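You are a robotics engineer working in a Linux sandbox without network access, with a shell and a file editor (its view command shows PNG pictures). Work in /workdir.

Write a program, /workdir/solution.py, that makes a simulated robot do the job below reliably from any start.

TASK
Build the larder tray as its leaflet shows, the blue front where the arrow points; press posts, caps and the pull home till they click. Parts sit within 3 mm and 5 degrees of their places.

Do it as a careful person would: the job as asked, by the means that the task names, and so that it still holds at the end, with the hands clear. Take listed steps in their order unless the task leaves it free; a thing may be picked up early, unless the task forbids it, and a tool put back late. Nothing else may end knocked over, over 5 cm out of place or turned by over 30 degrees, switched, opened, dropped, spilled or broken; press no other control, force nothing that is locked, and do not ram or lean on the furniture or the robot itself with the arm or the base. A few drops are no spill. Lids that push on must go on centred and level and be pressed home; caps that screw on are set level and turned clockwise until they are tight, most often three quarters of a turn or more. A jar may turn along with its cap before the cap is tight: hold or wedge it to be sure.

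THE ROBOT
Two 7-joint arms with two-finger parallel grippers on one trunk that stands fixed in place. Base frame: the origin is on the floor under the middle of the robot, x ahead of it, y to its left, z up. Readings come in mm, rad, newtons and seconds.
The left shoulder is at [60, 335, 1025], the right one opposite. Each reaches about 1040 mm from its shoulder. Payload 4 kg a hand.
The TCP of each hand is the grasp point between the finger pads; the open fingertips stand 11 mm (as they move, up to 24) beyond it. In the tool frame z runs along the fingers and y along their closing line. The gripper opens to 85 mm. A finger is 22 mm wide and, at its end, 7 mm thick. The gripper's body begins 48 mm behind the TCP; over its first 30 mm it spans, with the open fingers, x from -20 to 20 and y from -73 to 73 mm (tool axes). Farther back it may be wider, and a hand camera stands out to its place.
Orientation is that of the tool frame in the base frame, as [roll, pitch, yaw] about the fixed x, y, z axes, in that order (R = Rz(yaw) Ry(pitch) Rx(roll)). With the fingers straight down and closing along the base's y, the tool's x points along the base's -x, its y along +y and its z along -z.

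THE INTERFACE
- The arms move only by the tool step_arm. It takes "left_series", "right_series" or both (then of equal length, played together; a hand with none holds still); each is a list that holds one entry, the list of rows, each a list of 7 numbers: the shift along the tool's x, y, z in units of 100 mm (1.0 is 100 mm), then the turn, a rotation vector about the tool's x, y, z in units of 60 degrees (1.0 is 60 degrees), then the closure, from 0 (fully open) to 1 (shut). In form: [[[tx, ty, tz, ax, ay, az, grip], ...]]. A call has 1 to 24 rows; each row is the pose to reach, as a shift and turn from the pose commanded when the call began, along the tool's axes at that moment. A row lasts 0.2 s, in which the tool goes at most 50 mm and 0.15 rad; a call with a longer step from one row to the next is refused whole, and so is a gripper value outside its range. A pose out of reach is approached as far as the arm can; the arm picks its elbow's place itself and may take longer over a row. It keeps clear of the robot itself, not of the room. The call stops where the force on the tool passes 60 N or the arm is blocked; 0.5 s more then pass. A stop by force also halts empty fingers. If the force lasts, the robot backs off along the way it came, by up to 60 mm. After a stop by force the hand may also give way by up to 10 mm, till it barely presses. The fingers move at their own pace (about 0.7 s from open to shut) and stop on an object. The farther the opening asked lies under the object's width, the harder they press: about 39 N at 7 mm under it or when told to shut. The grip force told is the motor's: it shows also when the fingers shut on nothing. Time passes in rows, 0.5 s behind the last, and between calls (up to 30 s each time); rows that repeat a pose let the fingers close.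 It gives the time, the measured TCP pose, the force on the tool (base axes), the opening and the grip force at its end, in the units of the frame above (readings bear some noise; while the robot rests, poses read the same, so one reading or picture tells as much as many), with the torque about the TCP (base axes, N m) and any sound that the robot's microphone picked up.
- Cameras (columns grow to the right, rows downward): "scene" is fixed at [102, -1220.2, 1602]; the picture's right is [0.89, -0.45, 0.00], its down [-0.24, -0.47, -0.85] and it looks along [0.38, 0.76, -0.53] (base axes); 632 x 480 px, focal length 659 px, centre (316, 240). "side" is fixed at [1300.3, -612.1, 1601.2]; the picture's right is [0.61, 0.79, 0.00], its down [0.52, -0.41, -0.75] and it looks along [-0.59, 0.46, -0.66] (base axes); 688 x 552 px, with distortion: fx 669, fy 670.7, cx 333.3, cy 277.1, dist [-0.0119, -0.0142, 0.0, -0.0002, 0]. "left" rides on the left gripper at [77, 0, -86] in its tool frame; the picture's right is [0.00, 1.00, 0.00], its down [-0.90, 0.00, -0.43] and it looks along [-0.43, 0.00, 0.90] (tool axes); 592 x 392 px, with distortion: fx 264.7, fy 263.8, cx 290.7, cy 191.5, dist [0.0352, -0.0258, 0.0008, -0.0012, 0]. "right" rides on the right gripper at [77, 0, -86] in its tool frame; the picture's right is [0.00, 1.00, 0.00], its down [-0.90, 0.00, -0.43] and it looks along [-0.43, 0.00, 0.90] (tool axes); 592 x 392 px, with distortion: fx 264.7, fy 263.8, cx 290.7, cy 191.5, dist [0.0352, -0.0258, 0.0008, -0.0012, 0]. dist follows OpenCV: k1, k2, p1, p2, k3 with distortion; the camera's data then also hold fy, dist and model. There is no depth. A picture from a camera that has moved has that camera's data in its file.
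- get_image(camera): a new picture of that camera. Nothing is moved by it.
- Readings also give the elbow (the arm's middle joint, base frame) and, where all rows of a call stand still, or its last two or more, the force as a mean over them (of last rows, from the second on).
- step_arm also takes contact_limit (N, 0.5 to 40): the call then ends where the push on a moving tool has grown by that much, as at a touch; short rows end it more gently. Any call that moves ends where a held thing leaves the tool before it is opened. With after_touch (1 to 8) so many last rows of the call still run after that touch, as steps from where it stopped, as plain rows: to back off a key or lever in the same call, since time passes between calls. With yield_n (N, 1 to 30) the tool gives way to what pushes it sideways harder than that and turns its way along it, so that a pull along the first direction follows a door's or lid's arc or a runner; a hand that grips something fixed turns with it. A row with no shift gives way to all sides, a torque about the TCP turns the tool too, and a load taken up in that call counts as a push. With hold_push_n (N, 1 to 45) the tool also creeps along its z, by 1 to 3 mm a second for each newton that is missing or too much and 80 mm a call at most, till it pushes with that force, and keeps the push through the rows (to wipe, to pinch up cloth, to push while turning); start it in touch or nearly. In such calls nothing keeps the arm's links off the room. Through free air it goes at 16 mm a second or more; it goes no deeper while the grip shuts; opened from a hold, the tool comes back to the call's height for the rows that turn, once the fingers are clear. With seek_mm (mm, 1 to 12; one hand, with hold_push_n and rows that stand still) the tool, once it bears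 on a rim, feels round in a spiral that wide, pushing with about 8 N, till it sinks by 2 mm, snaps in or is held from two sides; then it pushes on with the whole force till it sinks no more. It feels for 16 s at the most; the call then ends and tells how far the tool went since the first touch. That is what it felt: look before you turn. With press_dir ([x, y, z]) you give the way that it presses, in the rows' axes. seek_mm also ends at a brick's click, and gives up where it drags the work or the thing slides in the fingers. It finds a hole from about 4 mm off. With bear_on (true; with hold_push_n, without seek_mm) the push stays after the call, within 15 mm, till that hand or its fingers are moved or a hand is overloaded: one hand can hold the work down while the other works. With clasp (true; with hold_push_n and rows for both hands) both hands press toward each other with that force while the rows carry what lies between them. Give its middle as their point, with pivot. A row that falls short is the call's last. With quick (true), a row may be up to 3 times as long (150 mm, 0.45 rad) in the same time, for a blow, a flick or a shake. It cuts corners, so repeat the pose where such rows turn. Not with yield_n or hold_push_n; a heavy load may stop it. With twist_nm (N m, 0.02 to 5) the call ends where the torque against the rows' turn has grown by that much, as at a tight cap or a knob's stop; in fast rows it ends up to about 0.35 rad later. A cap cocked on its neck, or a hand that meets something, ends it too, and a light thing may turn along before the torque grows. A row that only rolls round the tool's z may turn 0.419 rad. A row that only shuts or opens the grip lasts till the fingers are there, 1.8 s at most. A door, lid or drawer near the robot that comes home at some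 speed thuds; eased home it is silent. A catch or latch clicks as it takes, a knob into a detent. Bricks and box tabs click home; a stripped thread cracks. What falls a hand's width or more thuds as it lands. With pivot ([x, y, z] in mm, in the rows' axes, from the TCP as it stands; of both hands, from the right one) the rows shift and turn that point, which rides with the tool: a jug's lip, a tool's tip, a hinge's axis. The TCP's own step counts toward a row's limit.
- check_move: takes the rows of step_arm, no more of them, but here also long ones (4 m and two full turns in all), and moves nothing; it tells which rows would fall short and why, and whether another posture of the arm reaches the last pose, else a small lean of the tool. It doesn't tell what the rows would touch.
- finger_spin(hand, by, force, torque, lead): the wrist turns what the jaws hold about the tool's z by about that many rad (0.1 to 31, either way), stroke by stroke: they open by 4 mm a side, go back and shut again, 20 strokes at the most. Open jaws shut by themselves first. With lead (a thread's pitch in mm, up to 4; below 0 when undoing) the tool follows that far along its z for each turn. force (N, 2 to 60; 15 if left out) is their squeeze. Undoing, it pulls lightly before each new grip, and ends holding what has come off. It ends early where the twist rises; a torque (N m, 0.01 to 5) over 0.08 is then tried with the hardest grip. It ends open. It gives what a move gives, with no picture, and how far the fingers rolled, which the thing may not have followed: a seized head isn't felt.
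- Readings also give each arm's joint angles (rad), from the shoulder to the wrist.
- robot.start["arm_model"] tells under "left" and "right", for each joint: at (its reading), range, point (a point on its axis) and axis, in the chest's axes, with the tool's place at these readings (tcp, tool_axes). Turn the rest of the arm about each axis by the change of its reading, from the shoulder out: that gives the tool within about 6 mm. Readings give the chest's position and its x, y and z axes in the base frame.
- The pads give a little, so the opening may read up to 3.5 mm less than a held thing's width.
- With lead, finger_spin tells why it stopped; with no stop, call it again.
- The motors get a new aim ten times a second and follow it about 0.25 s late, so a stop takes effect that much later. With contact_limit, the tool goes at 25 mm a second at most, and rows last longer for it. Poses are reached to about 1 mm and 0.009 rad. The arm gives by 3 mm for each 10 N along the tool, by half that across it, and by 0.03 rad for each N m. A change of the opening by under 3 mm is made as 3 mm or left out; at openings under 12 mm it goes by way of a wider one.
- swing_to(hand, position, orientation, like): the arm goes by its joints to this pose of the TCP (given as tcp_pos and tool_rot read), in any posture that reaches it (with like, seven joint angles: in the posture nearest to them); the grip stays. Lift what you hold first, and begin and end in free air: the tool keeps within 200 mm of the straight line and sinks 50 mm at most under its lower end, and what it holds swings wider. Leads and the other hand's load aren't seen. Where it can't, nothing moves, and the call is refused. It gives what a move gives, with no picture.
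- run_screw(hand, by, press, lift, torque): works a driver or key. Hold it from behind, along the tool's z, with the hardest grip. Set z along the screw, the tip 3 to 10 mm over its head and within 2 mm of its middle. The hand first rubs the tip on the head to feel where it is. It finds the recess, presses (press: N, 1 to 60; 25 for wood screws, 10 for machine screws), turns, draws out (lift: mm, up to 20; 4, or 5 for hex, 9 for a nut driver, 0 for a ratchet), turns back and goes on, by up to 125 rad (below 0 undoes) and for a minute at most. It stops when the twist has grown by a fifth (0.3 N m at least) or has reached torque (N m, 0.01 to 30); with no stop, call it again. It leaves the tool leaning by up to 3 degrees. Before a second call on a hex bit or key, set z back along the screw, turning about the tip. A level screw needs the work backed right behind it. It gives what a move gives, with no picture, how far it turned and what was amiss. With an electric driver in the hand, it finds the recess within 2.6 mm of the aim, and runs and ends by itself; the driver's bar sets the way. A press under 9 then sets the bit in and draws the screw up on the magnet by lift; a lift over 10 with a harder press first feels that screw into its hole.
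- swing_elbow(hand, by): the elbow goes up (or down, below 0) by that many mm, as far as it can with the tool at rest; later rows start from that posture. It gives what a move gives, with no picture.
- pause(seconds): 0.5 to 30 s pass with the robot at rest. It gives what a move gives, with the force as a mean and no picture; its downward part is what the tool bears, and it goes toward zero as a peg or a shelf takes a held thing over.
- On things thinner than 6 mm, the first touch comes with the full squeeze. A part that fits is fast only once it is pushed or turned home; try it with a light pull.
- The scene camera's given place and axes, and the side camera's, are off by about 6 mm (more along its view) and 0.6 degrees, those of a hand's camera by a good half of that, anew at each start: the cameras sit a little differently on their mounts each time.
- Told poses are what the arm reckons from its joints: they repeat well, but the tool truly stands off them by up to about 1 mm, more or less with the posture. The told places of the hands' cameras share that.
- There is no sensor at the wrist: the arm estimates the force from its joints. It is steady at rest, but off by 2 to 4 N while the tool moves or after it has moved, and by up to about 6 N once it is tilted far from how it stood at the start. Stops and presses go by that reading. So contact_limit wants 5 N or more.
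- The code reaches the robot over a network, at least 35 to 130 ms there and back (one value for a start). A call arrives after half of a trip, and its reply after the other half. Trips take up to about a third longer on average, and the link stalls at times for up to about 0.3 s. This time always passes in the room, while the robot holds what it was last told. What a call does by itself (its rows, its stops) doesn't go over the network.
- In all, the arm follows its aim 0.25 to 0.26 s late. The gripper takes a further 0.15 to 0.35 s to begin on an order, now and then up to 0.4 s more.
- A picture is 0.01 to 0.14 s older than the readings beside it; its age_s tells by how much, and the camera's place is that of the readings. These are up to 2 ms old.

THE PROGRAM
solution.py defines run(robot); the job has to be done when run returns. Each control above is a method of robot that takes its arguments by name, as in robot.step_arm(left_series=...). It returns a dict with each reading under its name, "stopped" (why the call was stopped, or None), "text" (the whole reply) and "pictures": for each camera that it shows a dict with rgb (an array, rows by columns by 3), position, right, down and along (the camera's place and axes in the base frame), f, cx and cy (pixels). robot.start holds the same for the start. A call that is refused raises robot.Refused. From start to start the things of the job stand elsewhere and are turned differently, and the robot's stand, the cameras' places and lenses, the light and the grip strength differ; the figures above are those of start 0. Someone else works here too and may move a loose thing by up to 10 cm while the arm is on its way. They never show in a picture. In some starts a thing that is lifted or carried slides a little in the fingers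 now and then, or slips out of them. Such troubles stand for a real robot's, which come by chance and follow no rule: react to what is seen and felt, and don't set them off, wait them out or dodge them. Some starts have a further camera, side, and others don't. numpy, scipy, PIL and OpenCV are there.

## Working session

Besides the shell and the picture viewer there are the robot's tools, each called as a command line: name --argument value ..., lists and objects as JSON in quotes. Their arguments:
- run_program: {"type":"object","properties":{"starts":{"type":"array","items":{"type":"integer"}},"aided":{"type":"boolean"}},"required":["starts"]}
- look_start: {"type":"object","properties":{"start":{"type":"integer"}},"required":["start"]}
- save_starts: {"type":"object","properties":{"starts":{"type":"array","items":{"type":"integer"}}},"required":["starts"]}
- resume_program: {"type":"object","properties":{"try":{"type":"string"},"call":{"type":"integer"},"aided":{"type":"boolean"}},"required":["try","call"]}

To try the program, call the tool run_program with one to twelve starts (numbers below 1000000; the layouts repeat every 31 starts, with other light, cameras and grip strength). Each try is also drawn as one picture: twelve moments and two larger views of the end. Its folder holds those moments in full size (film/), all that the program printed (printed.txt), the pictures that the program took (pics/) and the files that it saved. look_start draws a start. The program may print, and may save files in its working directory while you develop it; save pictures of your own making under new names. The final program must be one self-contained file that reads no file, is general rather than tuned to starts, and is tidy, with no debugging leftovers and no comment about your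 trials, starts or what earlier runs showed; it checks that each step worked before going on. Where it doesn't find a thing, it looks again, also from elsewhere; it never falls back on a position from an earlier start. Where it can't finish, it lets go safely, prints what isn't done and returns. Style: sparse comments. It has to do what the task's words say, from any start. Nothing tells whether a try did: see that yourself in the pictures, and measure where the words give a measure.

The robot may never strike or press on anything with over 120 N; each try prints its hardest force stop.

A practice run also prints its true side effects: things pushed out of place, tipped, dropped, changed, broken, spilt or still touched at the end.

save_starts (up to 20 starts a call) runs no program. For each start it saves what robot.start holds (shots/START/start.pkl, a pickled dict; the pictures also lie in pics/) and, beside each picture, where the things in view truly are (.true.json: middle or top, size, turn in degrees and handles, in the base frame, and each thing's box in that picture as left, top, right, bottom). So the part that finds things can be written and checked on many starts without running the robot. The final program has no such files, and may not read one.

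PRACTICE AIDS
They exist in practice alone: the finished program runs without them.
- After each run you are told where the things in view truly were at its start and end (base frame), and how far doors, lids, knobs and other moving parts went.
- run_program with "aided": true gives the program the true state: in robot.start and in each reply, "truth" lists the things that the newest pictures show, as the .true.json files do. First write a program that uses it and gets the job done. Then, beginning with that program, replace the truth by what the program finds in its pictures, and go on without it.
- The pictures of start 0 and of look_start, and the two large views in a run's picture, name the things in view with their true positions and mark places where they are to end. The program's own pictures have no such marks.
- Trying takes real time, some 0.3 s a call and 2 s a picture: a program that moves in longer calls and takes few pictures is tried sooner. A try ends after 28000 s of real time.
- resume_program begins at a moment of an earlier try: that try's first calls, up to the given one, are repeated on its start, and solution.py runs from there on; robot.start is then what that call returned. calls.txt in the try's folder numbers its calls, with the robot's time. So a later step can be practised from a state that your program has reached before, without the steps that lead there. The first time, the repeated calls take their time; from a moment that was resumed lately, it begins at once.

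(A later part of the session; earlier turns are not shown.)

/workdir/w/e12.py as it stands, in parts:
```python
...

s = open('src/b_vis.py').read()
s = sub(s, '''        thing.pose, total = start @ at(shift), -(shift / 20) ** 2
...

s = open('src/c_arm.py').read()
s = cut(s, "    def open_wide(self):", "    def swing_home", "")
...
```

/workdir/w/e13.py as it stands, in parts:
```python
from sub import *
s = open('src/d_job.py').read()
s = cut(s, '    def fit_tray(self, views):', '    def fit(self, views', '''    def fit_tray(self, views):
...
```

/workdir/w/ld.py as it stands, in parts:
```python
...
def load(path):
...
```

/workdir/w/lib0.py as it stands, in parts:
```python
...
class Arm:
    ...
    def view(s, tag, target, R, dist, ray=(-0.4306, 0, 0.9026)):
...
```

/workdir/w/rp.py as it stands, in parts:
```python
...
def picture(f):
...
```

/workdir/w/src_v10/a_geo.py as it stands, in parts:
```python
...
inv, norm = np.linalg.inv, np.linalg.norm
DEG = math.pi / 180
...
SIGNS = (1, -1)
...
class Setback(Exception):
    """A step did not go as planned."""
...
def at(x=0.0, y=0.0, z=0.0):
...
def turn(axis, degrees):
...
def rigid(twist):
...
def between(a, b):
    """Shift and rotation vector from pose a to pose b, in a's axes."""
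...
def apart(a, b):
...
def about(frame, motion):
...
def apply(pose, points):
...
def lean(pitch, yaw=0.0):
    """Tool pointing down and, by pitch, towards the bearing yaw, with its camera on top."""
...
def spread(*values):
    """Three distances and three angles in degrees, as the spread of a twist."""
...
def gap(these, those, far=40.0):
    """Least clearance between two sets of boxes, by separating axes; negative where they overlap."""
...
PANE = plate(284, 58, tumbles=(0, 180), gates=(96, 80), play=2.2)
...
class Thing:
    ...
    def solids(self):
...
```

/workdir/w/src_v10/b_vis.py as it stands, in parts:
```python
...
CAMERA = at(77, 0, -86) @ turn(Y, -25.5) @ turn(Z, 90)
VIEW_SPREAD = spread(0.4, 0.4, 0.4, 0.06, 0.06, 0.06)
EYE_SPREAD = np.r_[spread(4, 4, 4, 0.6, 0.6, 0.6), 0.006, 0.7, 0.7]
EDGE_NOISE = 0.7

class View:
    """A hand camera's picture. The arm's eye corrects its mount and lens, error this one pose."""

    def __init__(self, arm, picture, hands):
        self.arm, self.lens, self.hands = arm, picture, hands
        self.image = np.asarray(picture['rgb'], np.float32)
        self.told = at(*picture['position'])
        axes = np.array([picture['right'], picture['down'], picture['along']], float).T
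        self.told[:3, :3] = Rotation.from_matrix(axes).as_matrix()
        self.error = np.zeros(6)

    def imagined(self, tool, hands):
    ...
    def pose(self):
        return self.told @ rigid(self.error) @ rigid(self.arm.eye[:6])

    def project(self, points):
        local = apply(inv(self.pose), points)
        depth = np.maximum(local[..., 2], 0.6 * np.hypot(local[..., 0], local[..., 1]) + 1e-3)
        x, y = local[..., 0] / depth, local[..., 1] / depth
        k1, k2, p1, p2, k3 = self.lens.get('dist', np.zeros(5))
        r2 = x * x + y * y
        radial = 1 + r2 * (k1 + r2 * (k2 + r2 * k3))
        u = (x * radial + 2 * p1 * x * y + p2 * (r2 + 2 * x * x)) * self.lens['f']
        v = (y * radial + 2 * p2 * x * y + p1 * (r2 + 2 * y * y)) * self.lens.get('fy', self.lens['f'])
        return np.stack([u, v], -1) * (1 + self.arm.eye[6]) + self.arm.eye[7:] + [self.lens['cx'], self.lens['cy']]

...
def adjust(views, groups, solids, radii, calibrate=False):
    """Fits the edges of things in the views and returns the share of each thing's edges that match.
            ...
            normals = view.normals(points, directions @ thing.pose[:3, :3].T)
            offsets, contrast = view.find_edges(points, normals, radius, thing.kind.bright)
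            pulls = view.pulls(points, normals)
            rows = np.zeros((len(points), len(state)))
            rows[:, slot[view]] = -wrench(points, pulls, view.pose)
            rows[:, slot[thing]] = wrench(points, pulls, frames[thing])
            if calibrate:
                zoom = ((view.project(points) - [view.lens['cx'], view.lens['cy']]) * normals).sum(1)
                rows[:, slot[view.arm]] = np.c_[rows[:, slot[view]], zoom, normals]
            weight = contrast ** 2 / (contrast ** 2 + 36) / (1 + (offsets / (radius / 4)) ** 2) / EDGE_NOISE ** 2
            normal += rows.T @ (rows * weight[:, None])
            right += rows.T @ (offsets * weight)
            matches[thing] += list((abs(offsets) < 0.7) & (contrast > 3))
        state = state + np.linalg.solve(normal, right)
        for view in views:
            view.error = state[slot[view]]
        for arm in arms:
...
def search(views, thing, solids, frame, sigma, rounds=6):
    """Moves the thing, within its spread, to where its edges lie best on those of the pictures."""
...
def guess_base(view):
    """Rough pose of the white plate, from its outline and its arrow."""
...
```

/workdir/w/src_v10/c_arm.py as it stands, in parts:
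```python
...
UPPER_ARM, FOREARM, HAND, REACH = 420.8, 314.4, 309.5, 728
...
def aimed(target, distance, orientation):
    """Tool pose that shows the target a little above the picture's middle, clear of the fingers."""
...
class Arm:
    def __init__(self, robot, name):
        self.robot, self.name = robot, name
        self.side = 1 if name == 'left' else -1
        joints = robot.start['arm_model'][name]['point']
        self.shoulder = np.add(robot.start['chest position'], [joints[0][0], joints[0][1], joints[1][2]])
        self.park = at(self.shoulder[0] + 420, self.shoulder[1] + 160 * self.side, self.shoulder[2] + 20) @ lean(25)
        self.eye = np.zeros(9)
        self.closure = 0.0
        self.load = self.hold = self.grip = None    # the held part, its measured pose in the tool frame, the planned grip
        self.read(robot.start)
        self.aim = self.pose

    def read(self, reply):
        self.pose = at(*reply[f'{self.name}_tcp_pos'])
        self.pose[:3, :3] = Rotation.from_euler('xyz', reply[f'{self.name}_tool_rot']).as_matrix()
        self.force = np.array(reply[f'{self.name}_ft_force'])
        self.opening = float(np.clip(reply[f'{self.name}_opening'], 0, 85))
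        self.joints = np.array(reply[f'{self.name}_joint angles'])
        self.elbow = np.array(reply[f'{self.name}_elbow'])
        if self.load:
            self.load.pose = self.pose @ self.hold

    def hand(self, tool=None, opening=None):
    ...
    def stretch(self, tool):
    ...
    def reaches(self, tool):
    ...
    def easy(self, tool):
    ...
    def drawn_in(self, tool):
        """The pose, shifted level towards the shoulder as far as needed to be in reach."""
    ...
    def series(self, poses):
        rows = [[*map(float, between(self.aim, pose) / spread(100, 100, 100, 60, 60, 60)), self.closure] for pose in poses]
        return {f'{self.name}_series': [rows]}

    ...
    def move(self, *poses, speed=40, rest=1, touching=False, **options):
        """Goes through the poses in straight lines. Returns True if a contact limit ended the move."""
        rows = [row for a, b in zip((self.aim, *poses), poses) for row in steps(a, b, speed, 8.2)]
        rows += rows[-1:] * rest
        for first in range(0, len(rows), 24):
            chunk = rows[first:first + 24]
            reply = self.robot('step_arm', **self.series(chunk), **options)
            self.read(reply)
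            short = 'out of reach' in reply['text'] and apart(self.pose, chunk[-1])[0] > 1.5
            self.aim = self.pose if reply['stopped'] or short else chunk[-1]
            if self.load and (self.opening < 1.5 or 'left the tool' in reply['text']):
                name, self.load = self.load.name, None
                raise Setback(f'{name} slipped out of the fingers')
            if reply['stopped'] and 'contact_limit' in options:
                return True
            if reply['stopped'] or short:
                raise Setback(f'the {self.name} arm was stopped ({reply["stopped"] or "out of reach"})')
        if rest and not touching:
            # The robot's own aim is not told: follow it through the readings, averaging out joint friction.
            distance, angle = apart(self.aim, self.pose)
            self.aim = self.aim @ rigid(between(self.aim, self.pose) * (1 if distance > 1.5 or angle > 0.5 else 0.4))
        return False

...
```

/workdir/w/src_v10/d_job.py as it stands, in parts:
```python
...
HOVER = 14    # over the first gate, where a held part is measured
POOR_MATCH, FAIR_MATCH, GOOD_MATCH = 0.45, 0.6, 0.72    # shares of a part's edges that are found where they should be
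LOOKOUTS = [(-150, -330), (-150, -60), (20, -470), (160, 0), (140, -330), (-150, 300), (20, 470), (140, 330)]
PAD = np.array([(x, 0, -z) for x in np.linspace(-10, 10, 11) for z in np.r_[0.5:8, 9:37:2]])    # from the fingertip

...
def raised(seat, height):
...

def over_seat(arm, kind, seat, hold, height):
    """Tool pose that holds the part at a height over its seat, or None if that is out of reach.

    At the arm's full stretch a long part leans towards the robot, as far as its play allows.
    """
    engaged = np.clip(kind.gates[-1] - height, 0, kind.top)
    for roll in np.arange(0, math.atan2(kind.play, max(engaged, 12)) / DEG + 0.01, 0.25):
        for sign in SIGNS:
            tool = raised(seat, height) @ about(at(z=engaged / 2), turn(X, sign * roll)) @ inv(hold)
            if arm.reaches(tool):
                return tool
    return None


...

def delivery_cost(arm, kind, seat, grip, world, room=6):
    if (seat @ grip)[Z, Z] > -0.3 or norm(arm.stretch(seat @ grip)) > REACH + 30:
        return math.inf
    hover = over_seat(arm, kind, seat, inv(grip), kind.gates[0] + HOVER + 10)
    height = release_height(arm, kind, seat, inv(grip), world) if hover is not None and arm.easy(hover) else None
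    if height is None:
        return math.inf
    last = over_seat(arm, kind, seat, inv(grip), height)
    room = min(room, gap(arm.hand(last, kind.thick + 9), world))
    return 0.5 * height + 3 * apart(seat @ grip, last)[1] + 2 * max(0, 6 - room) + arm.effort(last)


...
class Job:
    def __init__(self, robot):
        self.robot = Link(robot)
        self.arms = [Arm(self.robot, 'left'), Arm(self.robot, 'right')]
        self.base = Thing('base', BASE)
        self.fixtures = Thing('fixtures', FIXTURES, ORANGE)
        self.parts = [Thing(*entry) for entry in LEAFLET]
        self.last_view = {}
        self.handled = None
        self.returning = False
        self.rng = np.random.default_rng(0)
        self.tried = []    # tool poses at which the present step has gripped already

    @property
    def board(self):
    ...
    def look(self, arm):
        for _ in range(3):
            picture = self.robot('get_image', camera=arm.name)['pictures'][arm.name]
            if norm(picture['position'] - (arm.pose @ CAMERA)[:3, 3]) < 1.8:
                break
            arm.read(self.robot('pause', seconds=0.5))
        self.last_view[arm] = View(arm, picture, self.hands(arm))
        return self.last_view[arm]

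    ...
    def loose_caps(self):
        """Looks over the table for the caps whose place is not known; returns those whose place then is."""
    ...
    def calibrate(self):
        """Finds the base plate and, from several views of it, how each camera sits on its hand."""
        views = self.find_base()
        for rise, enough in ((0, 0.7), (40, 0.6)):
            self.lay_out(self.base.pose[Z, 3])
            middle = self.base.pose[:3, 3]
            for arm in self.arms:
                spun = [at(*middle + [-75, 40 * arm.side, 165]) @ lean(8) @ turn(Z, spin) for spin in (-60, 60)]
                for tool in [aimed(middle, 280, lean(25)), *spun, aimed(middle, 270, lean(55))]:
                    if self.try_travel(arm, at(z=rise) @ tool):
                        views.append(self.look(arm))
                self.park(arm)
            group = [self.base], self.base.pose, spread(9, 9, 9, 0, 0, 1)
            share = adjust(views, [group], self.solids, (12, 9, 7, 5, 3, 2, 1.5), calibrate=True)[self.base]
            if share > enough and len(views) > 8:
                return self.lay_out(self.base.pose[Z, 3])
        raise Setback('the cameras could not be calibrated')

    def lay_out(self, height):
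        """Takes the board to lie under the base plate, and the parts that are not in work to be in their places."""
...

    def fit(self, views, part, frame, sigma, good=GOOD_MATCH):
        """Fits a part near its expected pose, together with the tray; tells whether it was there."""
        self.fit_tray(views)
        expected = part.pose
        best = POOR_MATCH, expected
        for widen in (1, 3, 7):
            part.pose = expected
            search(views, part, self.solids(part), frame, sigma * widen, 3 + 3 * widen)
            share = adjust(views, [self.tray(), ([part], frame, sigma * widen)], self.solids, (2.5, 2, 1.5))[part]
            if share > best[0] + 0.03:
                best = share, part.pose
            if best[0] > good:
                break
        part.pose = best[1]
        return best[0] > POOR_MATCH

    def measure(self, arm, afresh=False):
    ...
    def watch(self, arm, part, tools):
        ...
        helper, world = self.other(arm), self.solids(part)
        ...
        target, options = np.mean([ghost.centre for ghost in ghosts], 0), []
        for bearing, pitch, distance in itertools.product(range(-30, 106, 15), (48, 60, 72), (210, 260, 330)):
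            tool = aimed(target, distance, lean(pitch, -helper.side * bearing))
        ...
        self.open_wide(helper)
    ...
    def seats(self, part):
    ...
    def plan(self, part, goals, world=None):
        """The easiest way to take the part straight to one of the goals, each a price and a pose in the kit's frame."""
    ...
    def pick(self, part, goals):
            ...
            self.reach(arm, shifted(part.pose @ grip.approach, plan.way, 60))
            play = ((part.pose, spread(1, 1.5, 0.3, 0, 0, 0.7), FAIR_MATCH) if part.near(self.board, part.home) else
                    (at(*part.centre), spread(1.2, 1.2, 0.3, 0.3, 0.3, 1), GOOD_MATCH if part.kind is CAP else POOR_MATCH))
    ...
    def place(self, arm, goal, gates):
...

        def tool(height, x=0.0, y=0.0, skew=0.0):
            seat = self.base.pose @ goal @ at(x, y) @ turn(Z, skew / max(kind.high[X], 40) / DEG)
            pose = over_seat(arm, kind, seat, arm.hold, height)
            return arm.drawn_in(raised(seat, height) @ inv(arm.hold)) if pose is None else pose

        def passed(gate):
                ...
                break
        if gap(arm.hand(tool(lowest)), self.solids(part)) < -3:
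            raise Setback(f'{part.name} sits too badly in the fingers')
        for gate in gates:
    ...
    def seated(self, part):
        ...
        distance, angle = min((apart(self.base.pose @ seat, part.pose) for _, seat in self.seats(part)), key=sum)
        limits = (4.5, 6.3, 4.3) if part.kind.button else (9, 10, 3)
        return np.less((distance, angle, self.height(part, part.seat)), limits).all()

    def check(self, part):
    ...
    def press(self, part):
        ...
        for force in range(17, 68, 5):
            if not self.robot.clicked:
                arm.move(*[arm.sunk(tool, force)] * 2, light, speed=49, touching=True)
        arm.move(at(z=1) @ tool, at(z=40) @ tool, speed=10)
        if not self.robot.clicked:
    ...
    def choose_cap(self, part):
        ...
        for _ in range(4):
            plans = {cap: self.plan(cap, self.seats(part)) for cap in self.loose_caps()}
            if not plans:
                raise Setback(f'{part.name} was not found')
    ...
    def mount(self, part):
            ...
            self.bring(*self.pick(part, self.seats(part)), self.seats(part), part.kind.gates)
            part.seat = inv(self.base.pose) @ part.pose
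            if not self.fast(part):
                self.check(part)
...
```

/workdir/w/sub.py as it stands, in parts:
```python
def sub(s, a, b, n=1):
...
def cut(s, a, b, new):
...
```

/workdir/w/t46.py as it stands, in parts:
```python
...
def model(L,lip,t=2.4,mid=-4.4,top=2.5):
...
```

View /tmp/a.png

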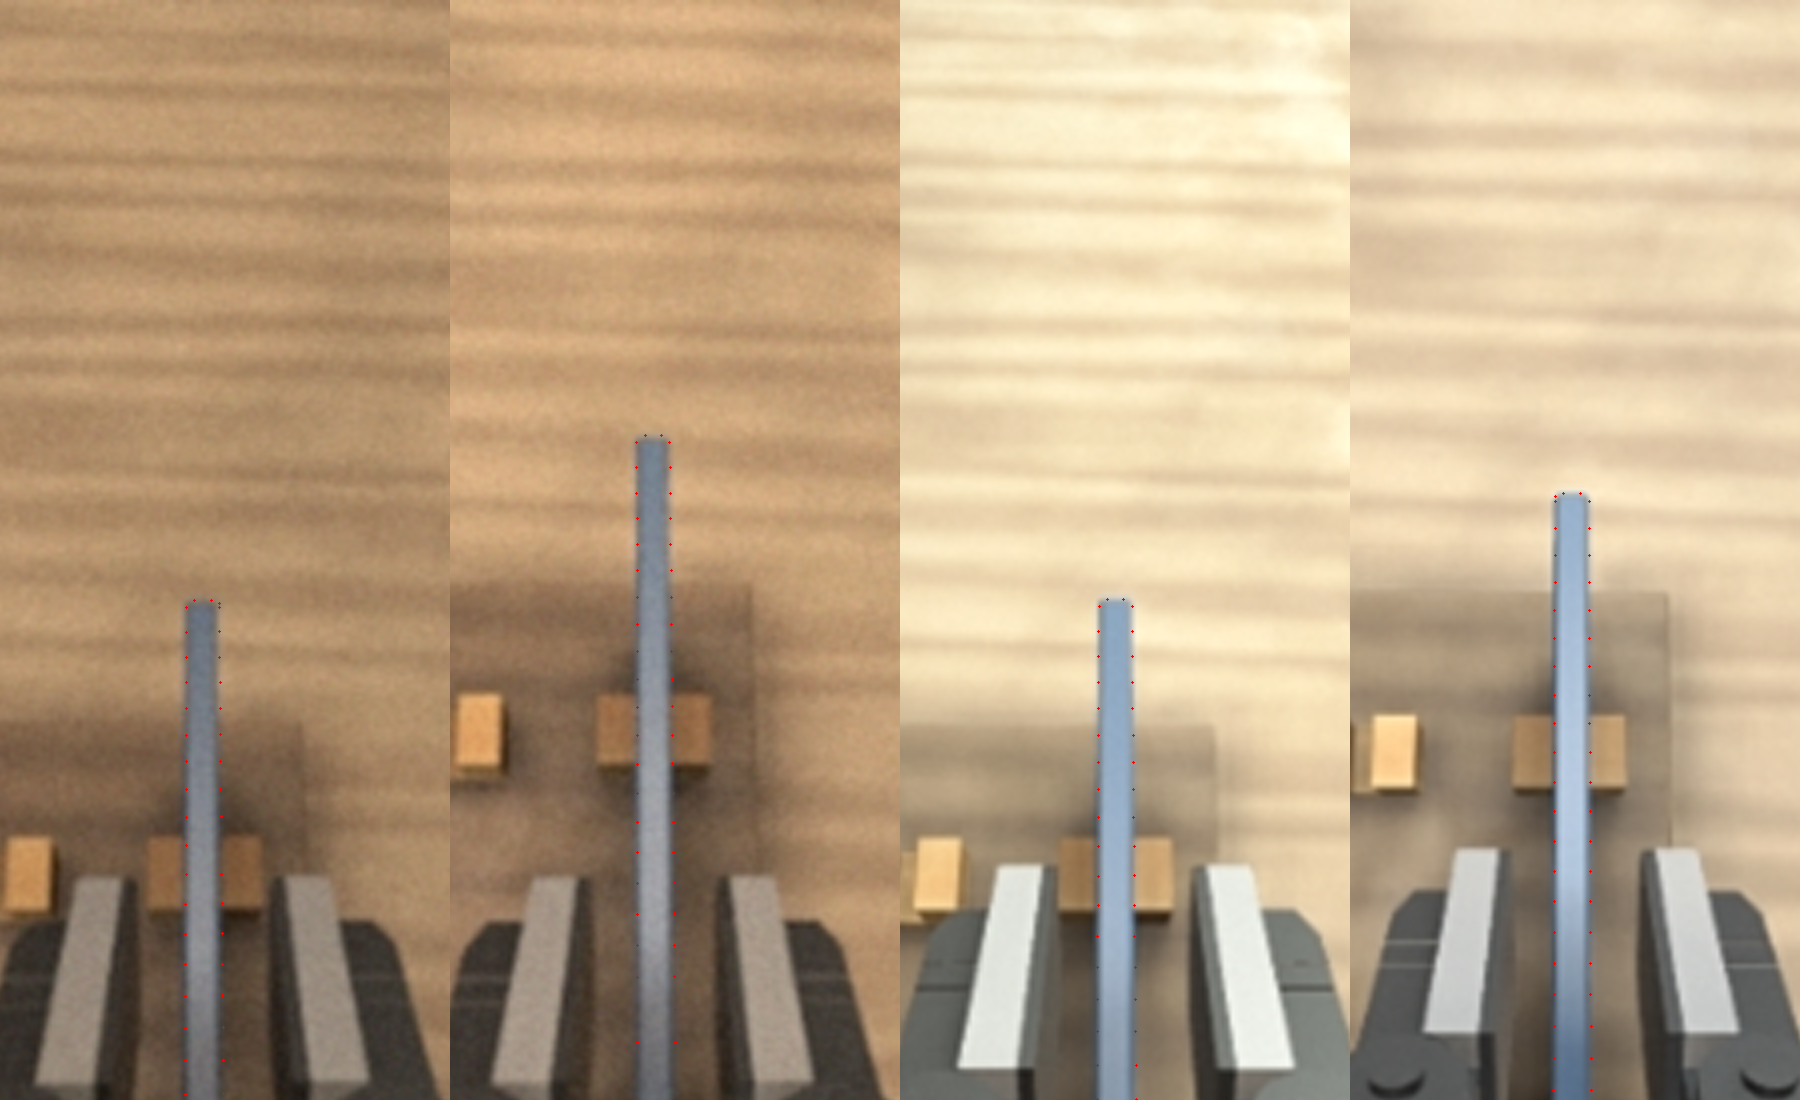

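```bash
cd /workdir/w; cat > e20.py <<'E'
from sub import *
p='src/b_vis.py'; s=open(p).read()
s=sub(s,"EYE_SPREAD = np.r_[spread(4, 4, 4, 0.6, 0.6, 0.6), 0.006, 0.7, 0.7]\n",
"EYE_SPREAD = np.r_[spread(4, 4, 4, 0.6, 0.6, 0.6), 0.006, 0.7, 0.7, [0.13 * DEG] * 7]\nMOUNT, ZOOM, CENTRE, ZEROS = slice(6), 6, slice(7, 9), slice(9, 16)    # the entries of an arm's eye\n")
s=sub(s,'''The arm's eye corrects its mount and lens, error this one pose."""''','''The arm's eye corrects its mount, its lens and the joints' zeros, error this one pose."""''')
s=sub(s,"        self.error = np.zeros(6)\n","        self.jacobian, self.error = arm.jacobian(self.told), np.zeros(6)\n")
s=sub(s,"return self.told @ rigid(self.error) @ rigid(self.arm.eye[:6])","return self.told @ rigid(self.error + self.jacobian @ self.arm.eye[ZEROS]) @ rigid(self.arm.eye[MOUNT])")
s=sub(s,"(1 + self.arm.eye[6]) + self.arm.eye[7:] +","(1 + self.arm.eye[ZOOM]) + self.arm.eye[CENTRE] +")
s=sub(s,"np.c_[rows[:, slot[view]], zoom, normals]","np.c_[rows[:, slot[view]], zoom, normals, rows[:, slot[view]] @ view.jacobian]")
open(p,'w').write(s)

p='src/c_arm.py'; s=open(p).read()
s=sub(s,"""        joints = robot.start['arm_model'][name]['point']
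        self.shoulder = np.add(robot.start['chest position'], [joints[0][0], joints[0][1], joints[1][2]])
""","""        self.chest, self.model = at(*robot.start['chest position']), robot.start['arm_model'][name]
        self.shoulder = apply(self.chest, [*self.model['point'][0][:2], self.model['point'][1][2]])
""")
s=sub(s,"self.eye = np.zeros(9)","self.eye = np.zeros_like(EYE_SPREAD)")
s=sub(s,"""        self.read(robot.start)
        self.aim = self.pose
""","""        self.read(robot.start)
        self.aim = self.pose
        self.mount = apply(inv(self.told), robot.start['pictures'][name]['position'])
""")
s=sub(s,"""        self.pose = at(*reply[f'{self.name}_tcp_pos'])
        self.pose[:3, :3] = Rotation.from_euler('xyz', reply[f'{self.name}_tool_rot']).as_matrix()
        self.force = np.array(reply[f'{self.name}_ft_force'])
""","""        self.told = at(*reply[f'{self.name}_tcp_pos'])
        self.told[:3, :3] = Rotation.from_euler('xyz', reply[f'{self.name}_tool_rot']).as_matrix()
""")
s=sub(s,"""        if self.load:
            self.load.pose = self.pose @ self.hold
""","""        self.skew = rigid(self.jacobian(self.told) @ self.eye[ZEROS])    # of the true tool against the told one
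        self.pose = self.told @ self.skew
        if self.load:
            self.load.pose = self.pose @ self.hold

    def jacobian(self, frame):
        \"\"\"How a frame on the hand shifts and turns with each joint, in its own axes.\"\"\"
        link, columns = inv(frame) @ self.chest, []
        for angle, point, axis in zip(self.joints - self.model['at'], self.model['point'], np.array(self.model['axis'])):
            columns.append([*np.cross(apply(link, point), link[:3, :3] @ axis), *link[:3, :3] @ axis])
            link = link @ about(at(*point), rigid(np.r_[0, 0, 0, angle * axis]))
        return np.transpose(columns)
""")
s=sub(s,"""        rows = [[*map(float, between(self.aim, pose) / spread(100, 100, 100, 60, 60, 60)), self.closure] for pose in poses]
""","""        shifts = [between(self.aim @ inv(self.skew), pose @ inv(self.skew)) for pose in poses]
        rows = [[*map(float, shift / spread(100, 100, 100, 60, 60, 60)), self.closure] for shift in shifts]
""")
s=sub(s,"""        for first in range(0, len(rows), 24):
            chunk = rows[first:first + 24]
            reply = self.robot('step_arm', **self.series(chunk), **options)
            self.read(reply)
            short = 'out of reach' in reply['text'] and apart(self.pose, chunk[-1])[0] > 1.5
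            self.aim = self.pose if reply['stopped'] or short else chunk[-1]
""","""        while rows:
            chunk, skew = rows[:24], self.skew
            reply = self.robot('step_arm', **self.series(chunk), **options)
            self.read(reply)
            end, *rows = [row @ inv(skew) @ self.skew for row in rows[len(chunk) - 1:]]
            short = 'out of reach' in reply['text'] and apart(self.pose, end)[0] > 1.5
            self.aim = self.pose if reply['stopped'] or short else end
""")
open(p,'w').write(s)

p='src/d_job.py'; s=open(p).read()
s=sub(s,"POOR_MATCH, FAIR_MATCH, GOOD_MATCH = 0.45, 0.6, 0.72    # shares","FAINT_MATCH, POOR_MATCH, FAIR_MATCH, GOOD_MATCH = 0.3, 0.45, 0.6, 0.72    # shares")
s=sub(s,"norm(picture['position'] - (arm.pose @ CAMERA)[:3, 3]) < 1.8:","norm(picture['position'] - apply(arm.told, arm.mount)) < 1.8:    # else the arm was still on its way")
s=cut(s,"def over_seat(","def delivery_cost",'''def over_seat(arm, kind, seat, hold, height, spare=0):
    """Tool pose that holds the part at a height over its seat.

    If that is out of reach, the part leans towards the robot, as far as its play and the spare degrees allow.
    """
    engaged = np.clip(kind.gates[-1] - height, 0, kind.top)
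    for roll in np.arange(0, math.atan2(kind.play, max(engaged, 12)) / DEG + spare + 0.01, 0.25):
        tools = [raised(seat, height) @ about(at(z=engaged / 2), turn(X, sign * roll)) @ inv(hold) for sign in SIGNS]
        tool = min(tools, key=lambda tool: norm(arm.stretch(tool)))
        if norm(arm.stretch(tool)) <= REACH:
            break
    return tool


def release_height(arm, kind, seat, hold, world):
    """How far down the hand can go with the part; a pane slides the rest of the way in its grooves."""
    for height in range(0, 66 if kind is PANE else 1, 3):
        tool = over_seat(arm, kind, seat, hold, height)
        if arm.reaches(tool) and gap(arm.hand(tool, kind.thick + 9), world) > (5 if kind is PANE else 1.5):
            return height
    return None


''')
s=sub(s,"if hover is not None and arm.easy(hover) else None","if arm.easy(hover) else None")
s=sub(s,"""        def tool(height, x=0.0, y=0.0, skew=0.0):
            seat = self.base.pose @ goal @ at(x, y) @ turn(Z, skew / max(kind.high[X], 40) / DEG)
            pose = over_seat(arm, kind, seat, arm.hold, height)
            return arm.drawn_in(raised(seat, height) @ inv(arm.hold)) if pose is None else pose
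""","""        def tool(height, x=0.0, y=0.0, swivel=0.0):
            seat = self.base.pose @ goal @ at(x, y) @ turn(Z, swivel / max(kind.high[X], 40) / DEG)
            return arm.drawn_in(over_seat(arm, kind, seat, arm.hold, height, spare=2))
""")
s=sub(s,"""        if gap(arm.hand(tool(lowest)), self.solids(part)) < -3:
""","""        astray = apart(tool(lowest) @ arm.hold, raised(self.base.pose @ goal, lowest))[0]
        if astray > 4 or gap(arm.hand(tool(lowest)), self.solids(part)) < -3:
""")
s=sub(s,"def fit(self, views, part, frame, sigma, good=GOOD_MATCH):","def fit(self, views, part, frame, sigma, good=GOOD_MATCH, least=POOR_MATCH):")
s=sub(s,"        best = POOR_MATCH, expected\n","        best = least, expected\n")
s=sub(s,"        return best[0] > POOR_MATCH\n","        return best[0] > least\n")
s=sub(s,"spread(1, 1.5, 0.3, 0, 0, 0.7), FAIR_MATCH) if","spread(1, 1.5, 0.3, 0, 0, 0.7), FAIR_MATCH, FAINT_MATCH) if")
s=sub(s,"(48, 60, 72), (210, 260, 330))","(48, 60, 72), (210, 260, 330, 420))")
s=sub(s,"        self.tried = []    # tool poses at which the present step has gripped already\n","        self.tried = []    # tool poses at which the present step has gripped already\n        self.vain_presses = 0\n")
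s=sub(s,"""        limits = (4.5, 6.3, 4.3) if part.kind.button else (9, 10, 3)
        return np.less((distance, angle, self.height(part, part.seat)), limits).all()
""","""        aside = norm(between(self.base.pose @ part.seat, part.pose)[:2])
        limits = (4.5, 6.3, 4.3, 4.5 / (1 + self.vain_presses)) if part.kind.button else (9, 10, 3, 9)
        return np.less((distance, angle, self.height(part, part.seat), aside), limits).all()
""")
s=sub(s,"""        if not self.robot.clicked:
            raise Setback(f'{part.name} did not click')
""","""        self.vain_presses = 0 if self.robot.clicked else self.vain_presses + 1
        if self.vain_presses:
            raise Setback(f'{part.name} did not click')
""")
s=sub(s,"""            plans = {cap: self.plan(cap, self.seats(part)) for cap in self.loose_caps()}
""","""            caps = self.loose_caps()
            in_the_way = [cap for cap in caps if apart(self.base.pose @ part.seat, cap.pose)[0] < 25]
            plans = {cap: self.plan(cap, self.seats(part)) for cap in in_the_way or caps}
""")
s=sub(s,"""            part.seat = inv(self.base.pose) @ part.pose
""","""            part.seat, self.vain_presses = inv(self.base.pose) @ part.pose, 0
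""")
s=sub(s,'''from several views of it, how each camera sits on its hand."""''','''from several views of it, how each camera sits on its hand and how its joints are off."""''')
s=sub(s,"""                for tool in [aimed(middle, 280, lean(25)), *spun, aimed(middle, 270, lean(55))]:
""","""                slanted = [aimed(middle + [0, 0, 30], distance, lean(pitch, -arm.side * bearing)) for bearing, pitch, distance in SLANTS]
                for tool in [aimed(middle, 280, lean(25)), *spun, *slanted]:
""")
s=sub(s,"len(views) > 8:","len(views) > 12:")
s=sub(s,"PAD = np.array(","SLANTS = [(-30, 60, 300), (0, 72, 300), (45, 72, 300), (90, 72, 300), (90, 45, 260), (40, 45, 260)]    # bearing, pitch, distance\nPAD = np.array(")
open(p,'w').write(s)
E
python e20.py; grep -n "\.force\|eye\[" src/*.py | cut -c1-170; grep -n "def apart\|def between\|def rigid\|def apply" -A7 src/a_geo.py | head -50; cat src/z_dev.py | cut -c1-190
```

```text
src/b_vis.py:28:        return self.told @ rigid(self.error + self.jacobian @ self.arm.eye[ZEROS]) @ rigid(self.arm.eye[MOUNT])
src/b_vis.py:39:        return np.stack([u, v], -1) * (1 + self.arm.eye[ZOOM]) + self.arm.eye[CENTRE] + [self.lens['cx'], self.lens['cy']]
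src/b_vis.py:282:        return eye[Z] / norm(eye)
src/b_vis.py:367:        shown &= np.tile((eye[:, None] * faces > half).any(2), 7)
src/c_arm.py:78:        self.skew = rigid(self.jacobian(self.told) @ self.eye[ZEROS])    # of the true tool against the told one
src/z_dev.py:166:        _calibrate(job); log(job.base.pose[:3, 3], heading(job.base.pose), [a.eye[:3] for a in job.arms])
45:def rigid(twist):
46-    twist = np.array(twist, float)
47-    pose = np.tile(np.eye(4), twist.shape[:-1] + (1, 1))
48-    pose[..., :3, :3] = Rotation.from_rotvec(twist[..., 3:]).as_matrix()
49-    pose[..., :3, 3] = twist[..., :3]
50-    return pose
51-
52-
53:def between(a, b):
54-    """Shift and rotation vector from pose a to pose b, in a's axes."""
55-    step = inv(a) @ b
56-    return np.r_[step[:3, 3], Rotation.from_matrix(step[:3, :3]).as_rotvec()]
57-
58-
59:def apart(a, b):
60-    step = between(a, b)
61-    return norm(step[:3]), norm(step[3:]) / DEG
62-
63-
64-def steps(a, b, mm, degrees):
65-    distance, angle = apart(a, b)
66-    count = max(1, math.ceil(distance / mm), math.ceil(angle / degrees))
--
74:def apply(pose, points):
75-    return np.asarray(points, float) @ pose[:3, :3].T + pose[:3, 3]
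76-
77-
78-def unit(vector):
79-    return np.divide(vector, norm(vector))
80-
81-
# ======================= dev harness =======================
import pickle, os, time, json, traceback
np.set_printoptions(precision=2, suppress=True, linewidth=200)
LOG = open('log.txt', 'w')
def log(*a): print(*a, file=LOG, flush=True)
def say(*a): log(*a); print(*a, flush=True)
class Spy:
    def __init__(s, robot):
        s.r, s.start, s.Refused, s.n, s.truth, s.t = robot, robot.start, robot.Refused, 0, robot.start.get('truth'), robot.start['t']
        s.log = open('moves.txt', 'w'); s.busy = 0
    def __getattr__(s, name):
        f = getattr(s.r, name)
        def call(**kw):
            t0 = time.time(); r = f(**kw); s.busy += time.time() - t0; s.n += 1; s.truth = r.get('truth', s.truth); s.t = r.get('t', s.t)
            ex = ' | '.join(l for l in r['text'].split('\n') if not l.startswith(('left_', 'right_', 'chest', 't:', 'head pan')) and 'joints allow' not in l and l.strip()) if name != 'get_im
            if name == 'check_move':
                if 'every row' not in r['text']: log(f'   [{s.n}] check: {r["text"][:300]}')
                return r
            for h in ('left', 'right'):
                if h + '_series' in kw or kw.get('hand') == h:
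                    print(s.n, s.t, name, h[0], len(kw.get(h + '_series', [[]])[0]), 'p', r[h + '_tcp_pos'], 'f', r[h + '_ft_force'], 'w', r[h + '_opening'], r[h + '_finger_force'], 'q', np.
            if ex and 'stops so far' not in ex[:14]: (log if ex == 'heard: snap' else say)(f'   [{s.n}] {ex[:200]}')
            return r
        return call
def true_of(part):
    if not SPY.truth or part.pose is None: return ''
    c = part.centre; t = min(SPY.truth, key=lambda t: norm(c - t['centre']))
    return f"true{np.array(t['centre']) - c} yaw {t['yaw']} tilt {t.get('tilt')}" if norm(c - t['centre']) < 25 else ''
NPIC = [0]
_adjust = adjust
LAST = {}; SH = []
def adjust(*a, **k):
    r = _adjust(*a, **k); LAST.update(r); SH.append(round(list(r.values())[-1], 2)); return r
def dump(job, views, things, tag):
    ims = []
    for v in views:
        im = cv2.resize(v.image.astype(np.uint8), None, fx=2, fy=2, interpolation=cv2.INTER_CUBIC)
        for th in things:
            if th.pose is None: continue
            P, _ = v.visible(th, job.solids(th))
            if len(P):
                for u in v.project(apply(th.pose, P)): cv2.circle(im, (int(round(u[0] * 2 + .5)), int(round(u[1] * 2 + .5))), 1, (255, 0, 0) if th is things[0] else (0, 255, 0), -1)
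        ims.append(im)
    cv2.imwrite(f'v{SPY.n:04d}_{tag}.jpg'.replace(' ', ''), (np.hstack(ims) if len(ims) < 3 else cv2.resize(np.vstack([np.hstack((ims + [ims[0] * 0] * 2)[i:i + 3]) for i in range(0, len(ims)
def snapshot(job):
    return {'things': [(t.pose, t.seat, t.done) for t in [job.base, job.fixtures, *job.parts]],
            'arms': [(a.eye, a.aim, a.closure, job.parts.index(a.load) if a.load else None, a.hold) for a in job.arms], 'grips': [a.grip and (a.grip.cost, a.grip.pose, a.grip.patch, a.grip.r
def restore(job, S):
    for t, v in zip([job.base, job.fixtures, *job.parts], S['things']): t.pose, t.done = v[0], v[2]
    for t, v in zip(job.parts, S['things'][2:]): t.seat = v[1]
    if CFG.get('relay'): job.lay_out(job.board[Z, 3])
    for a, v in zip(job.arms, S['arms']):
        a.eye, a.aim, a.closure, k, a.hold = v; a.load = None if k is None else job.parts[k]
    for a, g in zip(job.arms, S.get('grips', [None] * 2)): a.grip = g and Grip(*g)
_look = Job.look
def look(self, arm):
    v = _look(self, arm)
    pickle.dump({'pic': v.lens, 'arm': arm.name, 'hands': v.hands, 'tool': arm.pose, 'state': snapshot(self), 'truth': SPY.truth}, open(f'p{SPY.n:04d}.pkl', 'wb'))
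    return v
Job.look = look
_lay = Job.lay_out
def lay_out(self, height):
    if self.handled: say(f'  tray moved[{SPY.n}]', between(self.board, self.base.pose) / spread(1, 1, 1, 1, 1, 1))
    _lay(self, height)
Job.lay_out = lay_out
_fit = Job.fit
def fit(self, views, part, *a, **k):
    before = part.pose; ok = _fit(self, views, part, *a, **k)
    seat = min((self.base.pose @ g for _, g in self.seats(part)), key=lambda s: apart(s, part.pose)[1]); U = spread(1, 1, 1, 1, 1, 1)
    e = between(seat, part.pose) / U
    m = between(before, part.pose) / U
    (say if norm(m[:3]) > 4.5 or norm(m[3:]) > 3 or LAST.get(part, 0) < 0.6 else log)(f'  fit[{SPY.n}] t={SPY.t:.0f} {part.name} q={LAST.get(part, 0):.2f}/{LAST.get(self.base, 0):.2f} moved{
    dump(self, views, [part, *self.tray()[0]], part.name)
    return ok
Job.fit = fit
def planner(name):
    f = getattr(Job, name)
    def plan(self, part, *a):
        t = time.time(); P = f(self, part, *a); out = say if name == 'rescue' else log
        if P:
            g = P.grip; tool = part.pose @ g.approach
            out(f'  {name} {part.name}: {P.arm.name} cost {P.cost:.0f}/{g.cost:.0f} w {g.width:.0f}/{g.opening:.0f} roll {g.roll:.0f} dir {tool[:3, 2]} patch {(g.patch[:3, 3] - part.kind.mid
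        else: out(f'  {name} {part.name}: none')
        return P
    setattr(Job, name, plan)
planner('plan'); planner('rescue')
_settle = Job.settle
def settle(self, views, part):
    rough = part.pose; SH.clear(); ok = _settle(self, views, part); B = inv(self.base.pose); U = spread(1, 1, 1, 1, 1, 1)
    r = sum(c.rate((part.pose @ at(*part.kind.middle))[None], .5) for c in CL[-len(views):]).ravel()
    say(f'  settle[{SPY.n}] {part.name} {ok:.2f} shares {np.array(SH[2::2])} odds {r[0] / r[2]:.2f} at {apply(B, part.centre).round()} up {part.pose[Z, :3]} gap {gap(part.solids, self.solids
    dump(self, views, [part], 'settle'); pickle.dump((self.parts.index(part), part.pose, ok), open(f'f{SPY.n:04d}.pkl', 'wb'))
    return ok
Job.settle = settle
CL = []
_guess = guess_part
def guess_part(clues, *a):
    CL[:] = clues; pose = _guess(clues, *a); r = sum(c.rate((pose @ at(*clues[0].kind.middle))[None], .5) for c in clues).ravel()
    log(f'  guess[{SPY.n}] {apply(inv(a[0]) @ pose, clues[0].kind.middle).round()} {r.round()}'); return pose
_hand_over = Job.hand_over
def hand_over(self, giver, goals):
    keep(self, 'hand-over'); taker, goal = _hand_over(self, giver, goals); g = taker.grip
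    say(f'  handed[{SPY.n}] to {taker.name} w {g.width:.0f} cost {g.cost:.0f} goal {goal is not None}'); return taker, goal
Job.hand_over = hand_over
_place = Job.place
def place(self, arm, goal, gates):
    part = arm.load; drops = CFG.get('drop', {}).get(part.name)
    if drops and len(gates) == len(part.kind.gates) and norm(goal[:2, 3] - part.seat[:2, 3]) < 1:
        share = drops.pop(0); end = over_seat(arm, part.kind, self.base.pose @ goal, arm.hold, gates[0] + HOVER)
        if part.kind in (CAP, PULL) and share > 0:
            way = []; self.try_travel = lambda a, g: way.append(g); self.skirt(arm, end); del self.try_travel
            start = arm.aim; poses = []
            for g in way + [end]: poses += self.route(arm, g) or []; arm.aim = poses[-1]
            arm.aim = start
        else: poses = self.route(arm, end)
        n = max(1, round(abs(share) * len(poses)))
        if n > 1: arm.move(*poses[:n - 1], speed=48, rest=0)
        arm.closure = float(np.clip(1 - (arm.opening + 25) / 85, 0, 1)); arm.load = None
        rows = poses[n - 1:n + 2]; arm.move(*rows, speed=48, rest=2); part.pose = arm.pose @ arm.hold
        raise Setback(f'{part.name} dropped on purpose at {n}/{len(poses)}')
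    _place(self, arm, goal, gates)
Job.place = place
_locate = Job.locate_cap
def locate_cap(self, spot):
    n = SPY.n; pose = _locate(self, spot); B = inv(self.base.pose); q = [v for k, v in LAST.items() if k.name == 'cap'][-1:]
    (say if pose is None else log)(f'  cap[{n}-{SPY.n}] spot {apply(B, spot).round()} q {np.array(q)}', None if pose is None else f'{apply(B @ pose, [0, 0, 6])} up {pose[:3, 2]} {true_of(Thi
    return pose
Job.locate_cap = locate_cap
def keep(job, tag):
    pickle.dump(snapshot(job), open(f's{SPY.n:04d}.pkl', 'wb')); log(f'== {tag} call {SPY.n} t={SPY.t} real={time.time() - T0:.0f} robot={SPY.busy:.0f}')
_mount = Job.mount
class Halt(BaseException): pass
def mount(self, part):
    if part.done or part.name in CFG.get('skip', []): part.done = part.done or None; return
    if CFG.pop('recover', 0): self.handled = part; raise Setback('resumed after a setback')
    keep(self, part.name)
    if part.name == CFG.get('stop'): raise Halt
    _mount(self, part)
Job.mount = mount
_recover = Job.recover
def recover(self):
    keep(self, 'setback')
    if CFG.get('halt') and not any(w in WHY[0] for w in ('purpose', 'resumed', 'slipped', 'drawn clear')):
        CFG['halt'] -= 1
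        if not CFG['halt']: raise Halt
    _recover(self)
Job.recover = recover
WHY = ['']
def _init(self, *a):
    Exception.__init__(self, *a); WHY[0] = a[0]; log('  setback at call', SPY.n); log(*a, ' < '.join(f.name for f in traceback.extract_stack()[-2:-9:-1]))
Setback.__init__ = _init
_build = Job.build
def build(self):
    try: _build(self)
    except Setback: raise
    except Exception: say(traceback.format_exc()[-900:]); raise
Job.build = build
_calibrate = Job.calibrate
def calibrate(job):
    if SPY.start['t'] > 0:
        restore(job, pickle.load(open(CFG['state'], 'rb'))); SPY.n = CFG.get('n') or int(CFG['state'][-8:-4])
        P = pickle.load(open('/workdir/shots/0/start.pkl', 'rb'))['pictures']
        for a in job.arms: job.last_view[a] = View(a, P[a.name], None)
        Job.sort_panels = Job.clear_caps = lambda s: None
    else:
        _calibrate(job); log(job.base.pose[:3, 3], heading(job.base.pose), [a.eye[:3] for a in job.arms])
Job.calibrate = calibrate
_run = run
def run(robot):
    global SPY, T0
    T0 = time.time(); SPY = Spy(robot)
    try: _run(SPY)
    except Halt: say('halted')
    say('end', SPY.n, round(time.time() - T0))
```

```bash
cd /workdir; diff <(cat w/src_v10/[a-y]_*.py) <(cat w/src/[a-y]_*.py) | grep -c '^[<>]'; cat > w/t74.py <<'E'
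exec(open('/workdir/w/rp.py').read())
np.set_printoptions(suppress=True,linewidth=200)
import time
for s in sys.argv[1:]:
    D=pickle.load(open(f'/workdir/runs/041_start{s}/exp.pkl','rb'))
    st=dict(D['start'],pictures=pickle.load(open('/workdir/shots/0/start.pkl','rb'))['pictures'])
    job=Job(types.SimpleNamespace(start=st)); V=[]
    for r in D['rec']:
        a=job.arms[r['arm']=='right']; a.joints=r['joints']; v=View(a,r['pic'],r['hands']); V.append(v)
    mid=D['base'][:3,3]; use=[V[k] for k in (0,1,2,3,5,6,7)]
    for a in job.arms:
        for b,p,d in SLANTS:
            T=aimed(mid+[0,0,30],d,lean(p,-a.side*b))@CAMERA
            v=min((v for v in V if v.arm is a),key=lambda v:apart(v.told,T)[1])
            if v not in use: use.append(v)
    job.base.pose=guess_base(V[0])
    search(V[:1], job.base, job.solids(job.base), job.base.pose, spread(5, 5, 12, 0, 0, 2))
    adjust(V[:1], [([job.base], job.base.pose, spread(9, 9, 20, 0, 0, 3))], job.solids, (5, 3, 2))
    job.lay_out(job.base.pose[Z,3]); t=time.time()
    sh=adjust(use, [([job.base], job.base.pose, spread(9, 9, 9, 0, 0, 1))], job.solids, (12, 9, 7, 5, 3, 2, 1.5), calibrate=True)[job.base]
    b=job.base.pose; print(s,len(use),round(sh,3),b[:3,3].round(2),round(time.time()-t,1),[(a.eye[ZEROS]/DEG).round(2) for a in job.arms])
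    out=[]
    for v in V:
        v.error=np.zeros(6); job.base.pose=b; p0=v.pose
        adjust([v],[([job.base],b,spread(3,3,1e-3,0,0,.3))],job.solids,(7,5,3,2,1.5))
        tot=p0@inv(v.pose)@job.base.pose
        out.append(v.arm.name[0]+('*' if v not in use else '')+f'{apart(b,tot)[0]:.1f}')
    print('  ',' '.join(out))
E
OMP_NUM_THREADS=1 python w/t74.py 2018 2012 2013; OMP_NUM_THREADS=1 python w/t72.py -30 'cap 4' | head -7
```

```text
116
2018 18 0.985 [715.5   70.69 767.45] 2.8 [array([-0.17, -0.04, -0.02, -0.07, -0.21, -0.13,  0.01]), array([ 0.11,  0.07,  0.02, -0.11,  0.02,  0.  , -0.01])]
   l0.3 l0.4 l0.4 l0.1 l*0.5 r0.2 r0.4 r0.3 r*0.2 l0.4 l0.3 l0.3 l0.4 l*0.4 l*0.2 l0.2 l0.2 l*0.5 l*0.4 l*0.4 r0.2 r0.4 r0.2 r*0.5 r*0.4 r0.2 r0.4
2012 19 0.988 [715.23 -30.   767.23] 3.1 [array([-0.  , -0.02, -0.01, -0.01, -0.  ,  0.  , -0.01]), array([ 0.08,  0.03,  0.03, -0.03, -0.02, -0.01,  0.  ])]
   l0.6 l0.3 l0.3 l0.3 l*0.3 r0.1 r0.2 r0.5 r*0.4 l0.3 l0.3 l0.1 l0.1 l*0.4 l*0.2 l0.3 l0.2 l*0.2 l*0.2 r0.3 r0.4 r0.2 r0.4 r*0.3 r*0.4 r0.1 r0.2 r*0.6 r*0.5 r*0.6
2013 19 0.985 [715.14  18.83 767.52] 3.0 [array([ 0.03, -0.06, -0.04,  0.  , -0.  ,  0.  , -0.01]), array([ 0.04,  0.12,  0.08,  0.03, -0.04, -0.05,  0.01])]
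   l0.6 l0.1 l0.2 l0.1 l*0.7 r0.2 r0.3 r0.3 r*0.2 l0.2 l0.0 l0.1 l0.4 l*0.2 l*0.4 l0.3 l0.0 l*0.3 l*0.4 l*0.6 r0.3 r0.3 r0.4 r0.4 r*0.1 r*0.2 r0.3 r0.3 r*0.8 r*1.0 r*0.8
right 0 ['ok', 'ok', '-', 'ok']
right 10 ['ok', 'ok', '-', 'ok']
right 20 ['ok', 'ok', '-', 'ok']
right 30 ['ok', 'ok', '-', 'ok']
right 40 ['ok', 'ok', '-', 'ok']
right 50 ['ok', 'ok', '-', 'FAIL']
right 60 ['ok', 'ok', '-', '-']Traceback (most recent call last):
  File "/workdir/w/t72.py", line 27, in <module>
    print(arm.name,pitch,row,flush=True)
    ~~~~~^^^^^^^^^^^^^^^^^^^^^^^^^^^^^^^
BrokenPipeError: [Errno 32] Broken pipe
Exception ignored on flushing sys.stdout:
BrokenPipeError: [Errno 32] Broken pipe
```

```bash
cd /workdir; ls; ls w/src; wc -l w/src/*; cat w/mk.sh
```

```text
__pycache__
pics
runs
shots
solution.py
start0
w
a_geo.py
b_vis.py
c_arm.py
d_job.py
z_dev.py
   310 w/src/a_geo.py
   397 w/src/b_vis.py
   219 w/src/c_arm.py
   983 w/src/d_job.py
   174 w/src/z_dev.py
  2083 total
#!/bin/bash
# usage: mk.sh 'python dict'
cd /workdir/w; (cat src/[a-y]_*.py; echo "CFG = ${1:-{\}}"; cat src/z_dev.py) > ../solution.py; python3 -m py_compile ../solution.py
```

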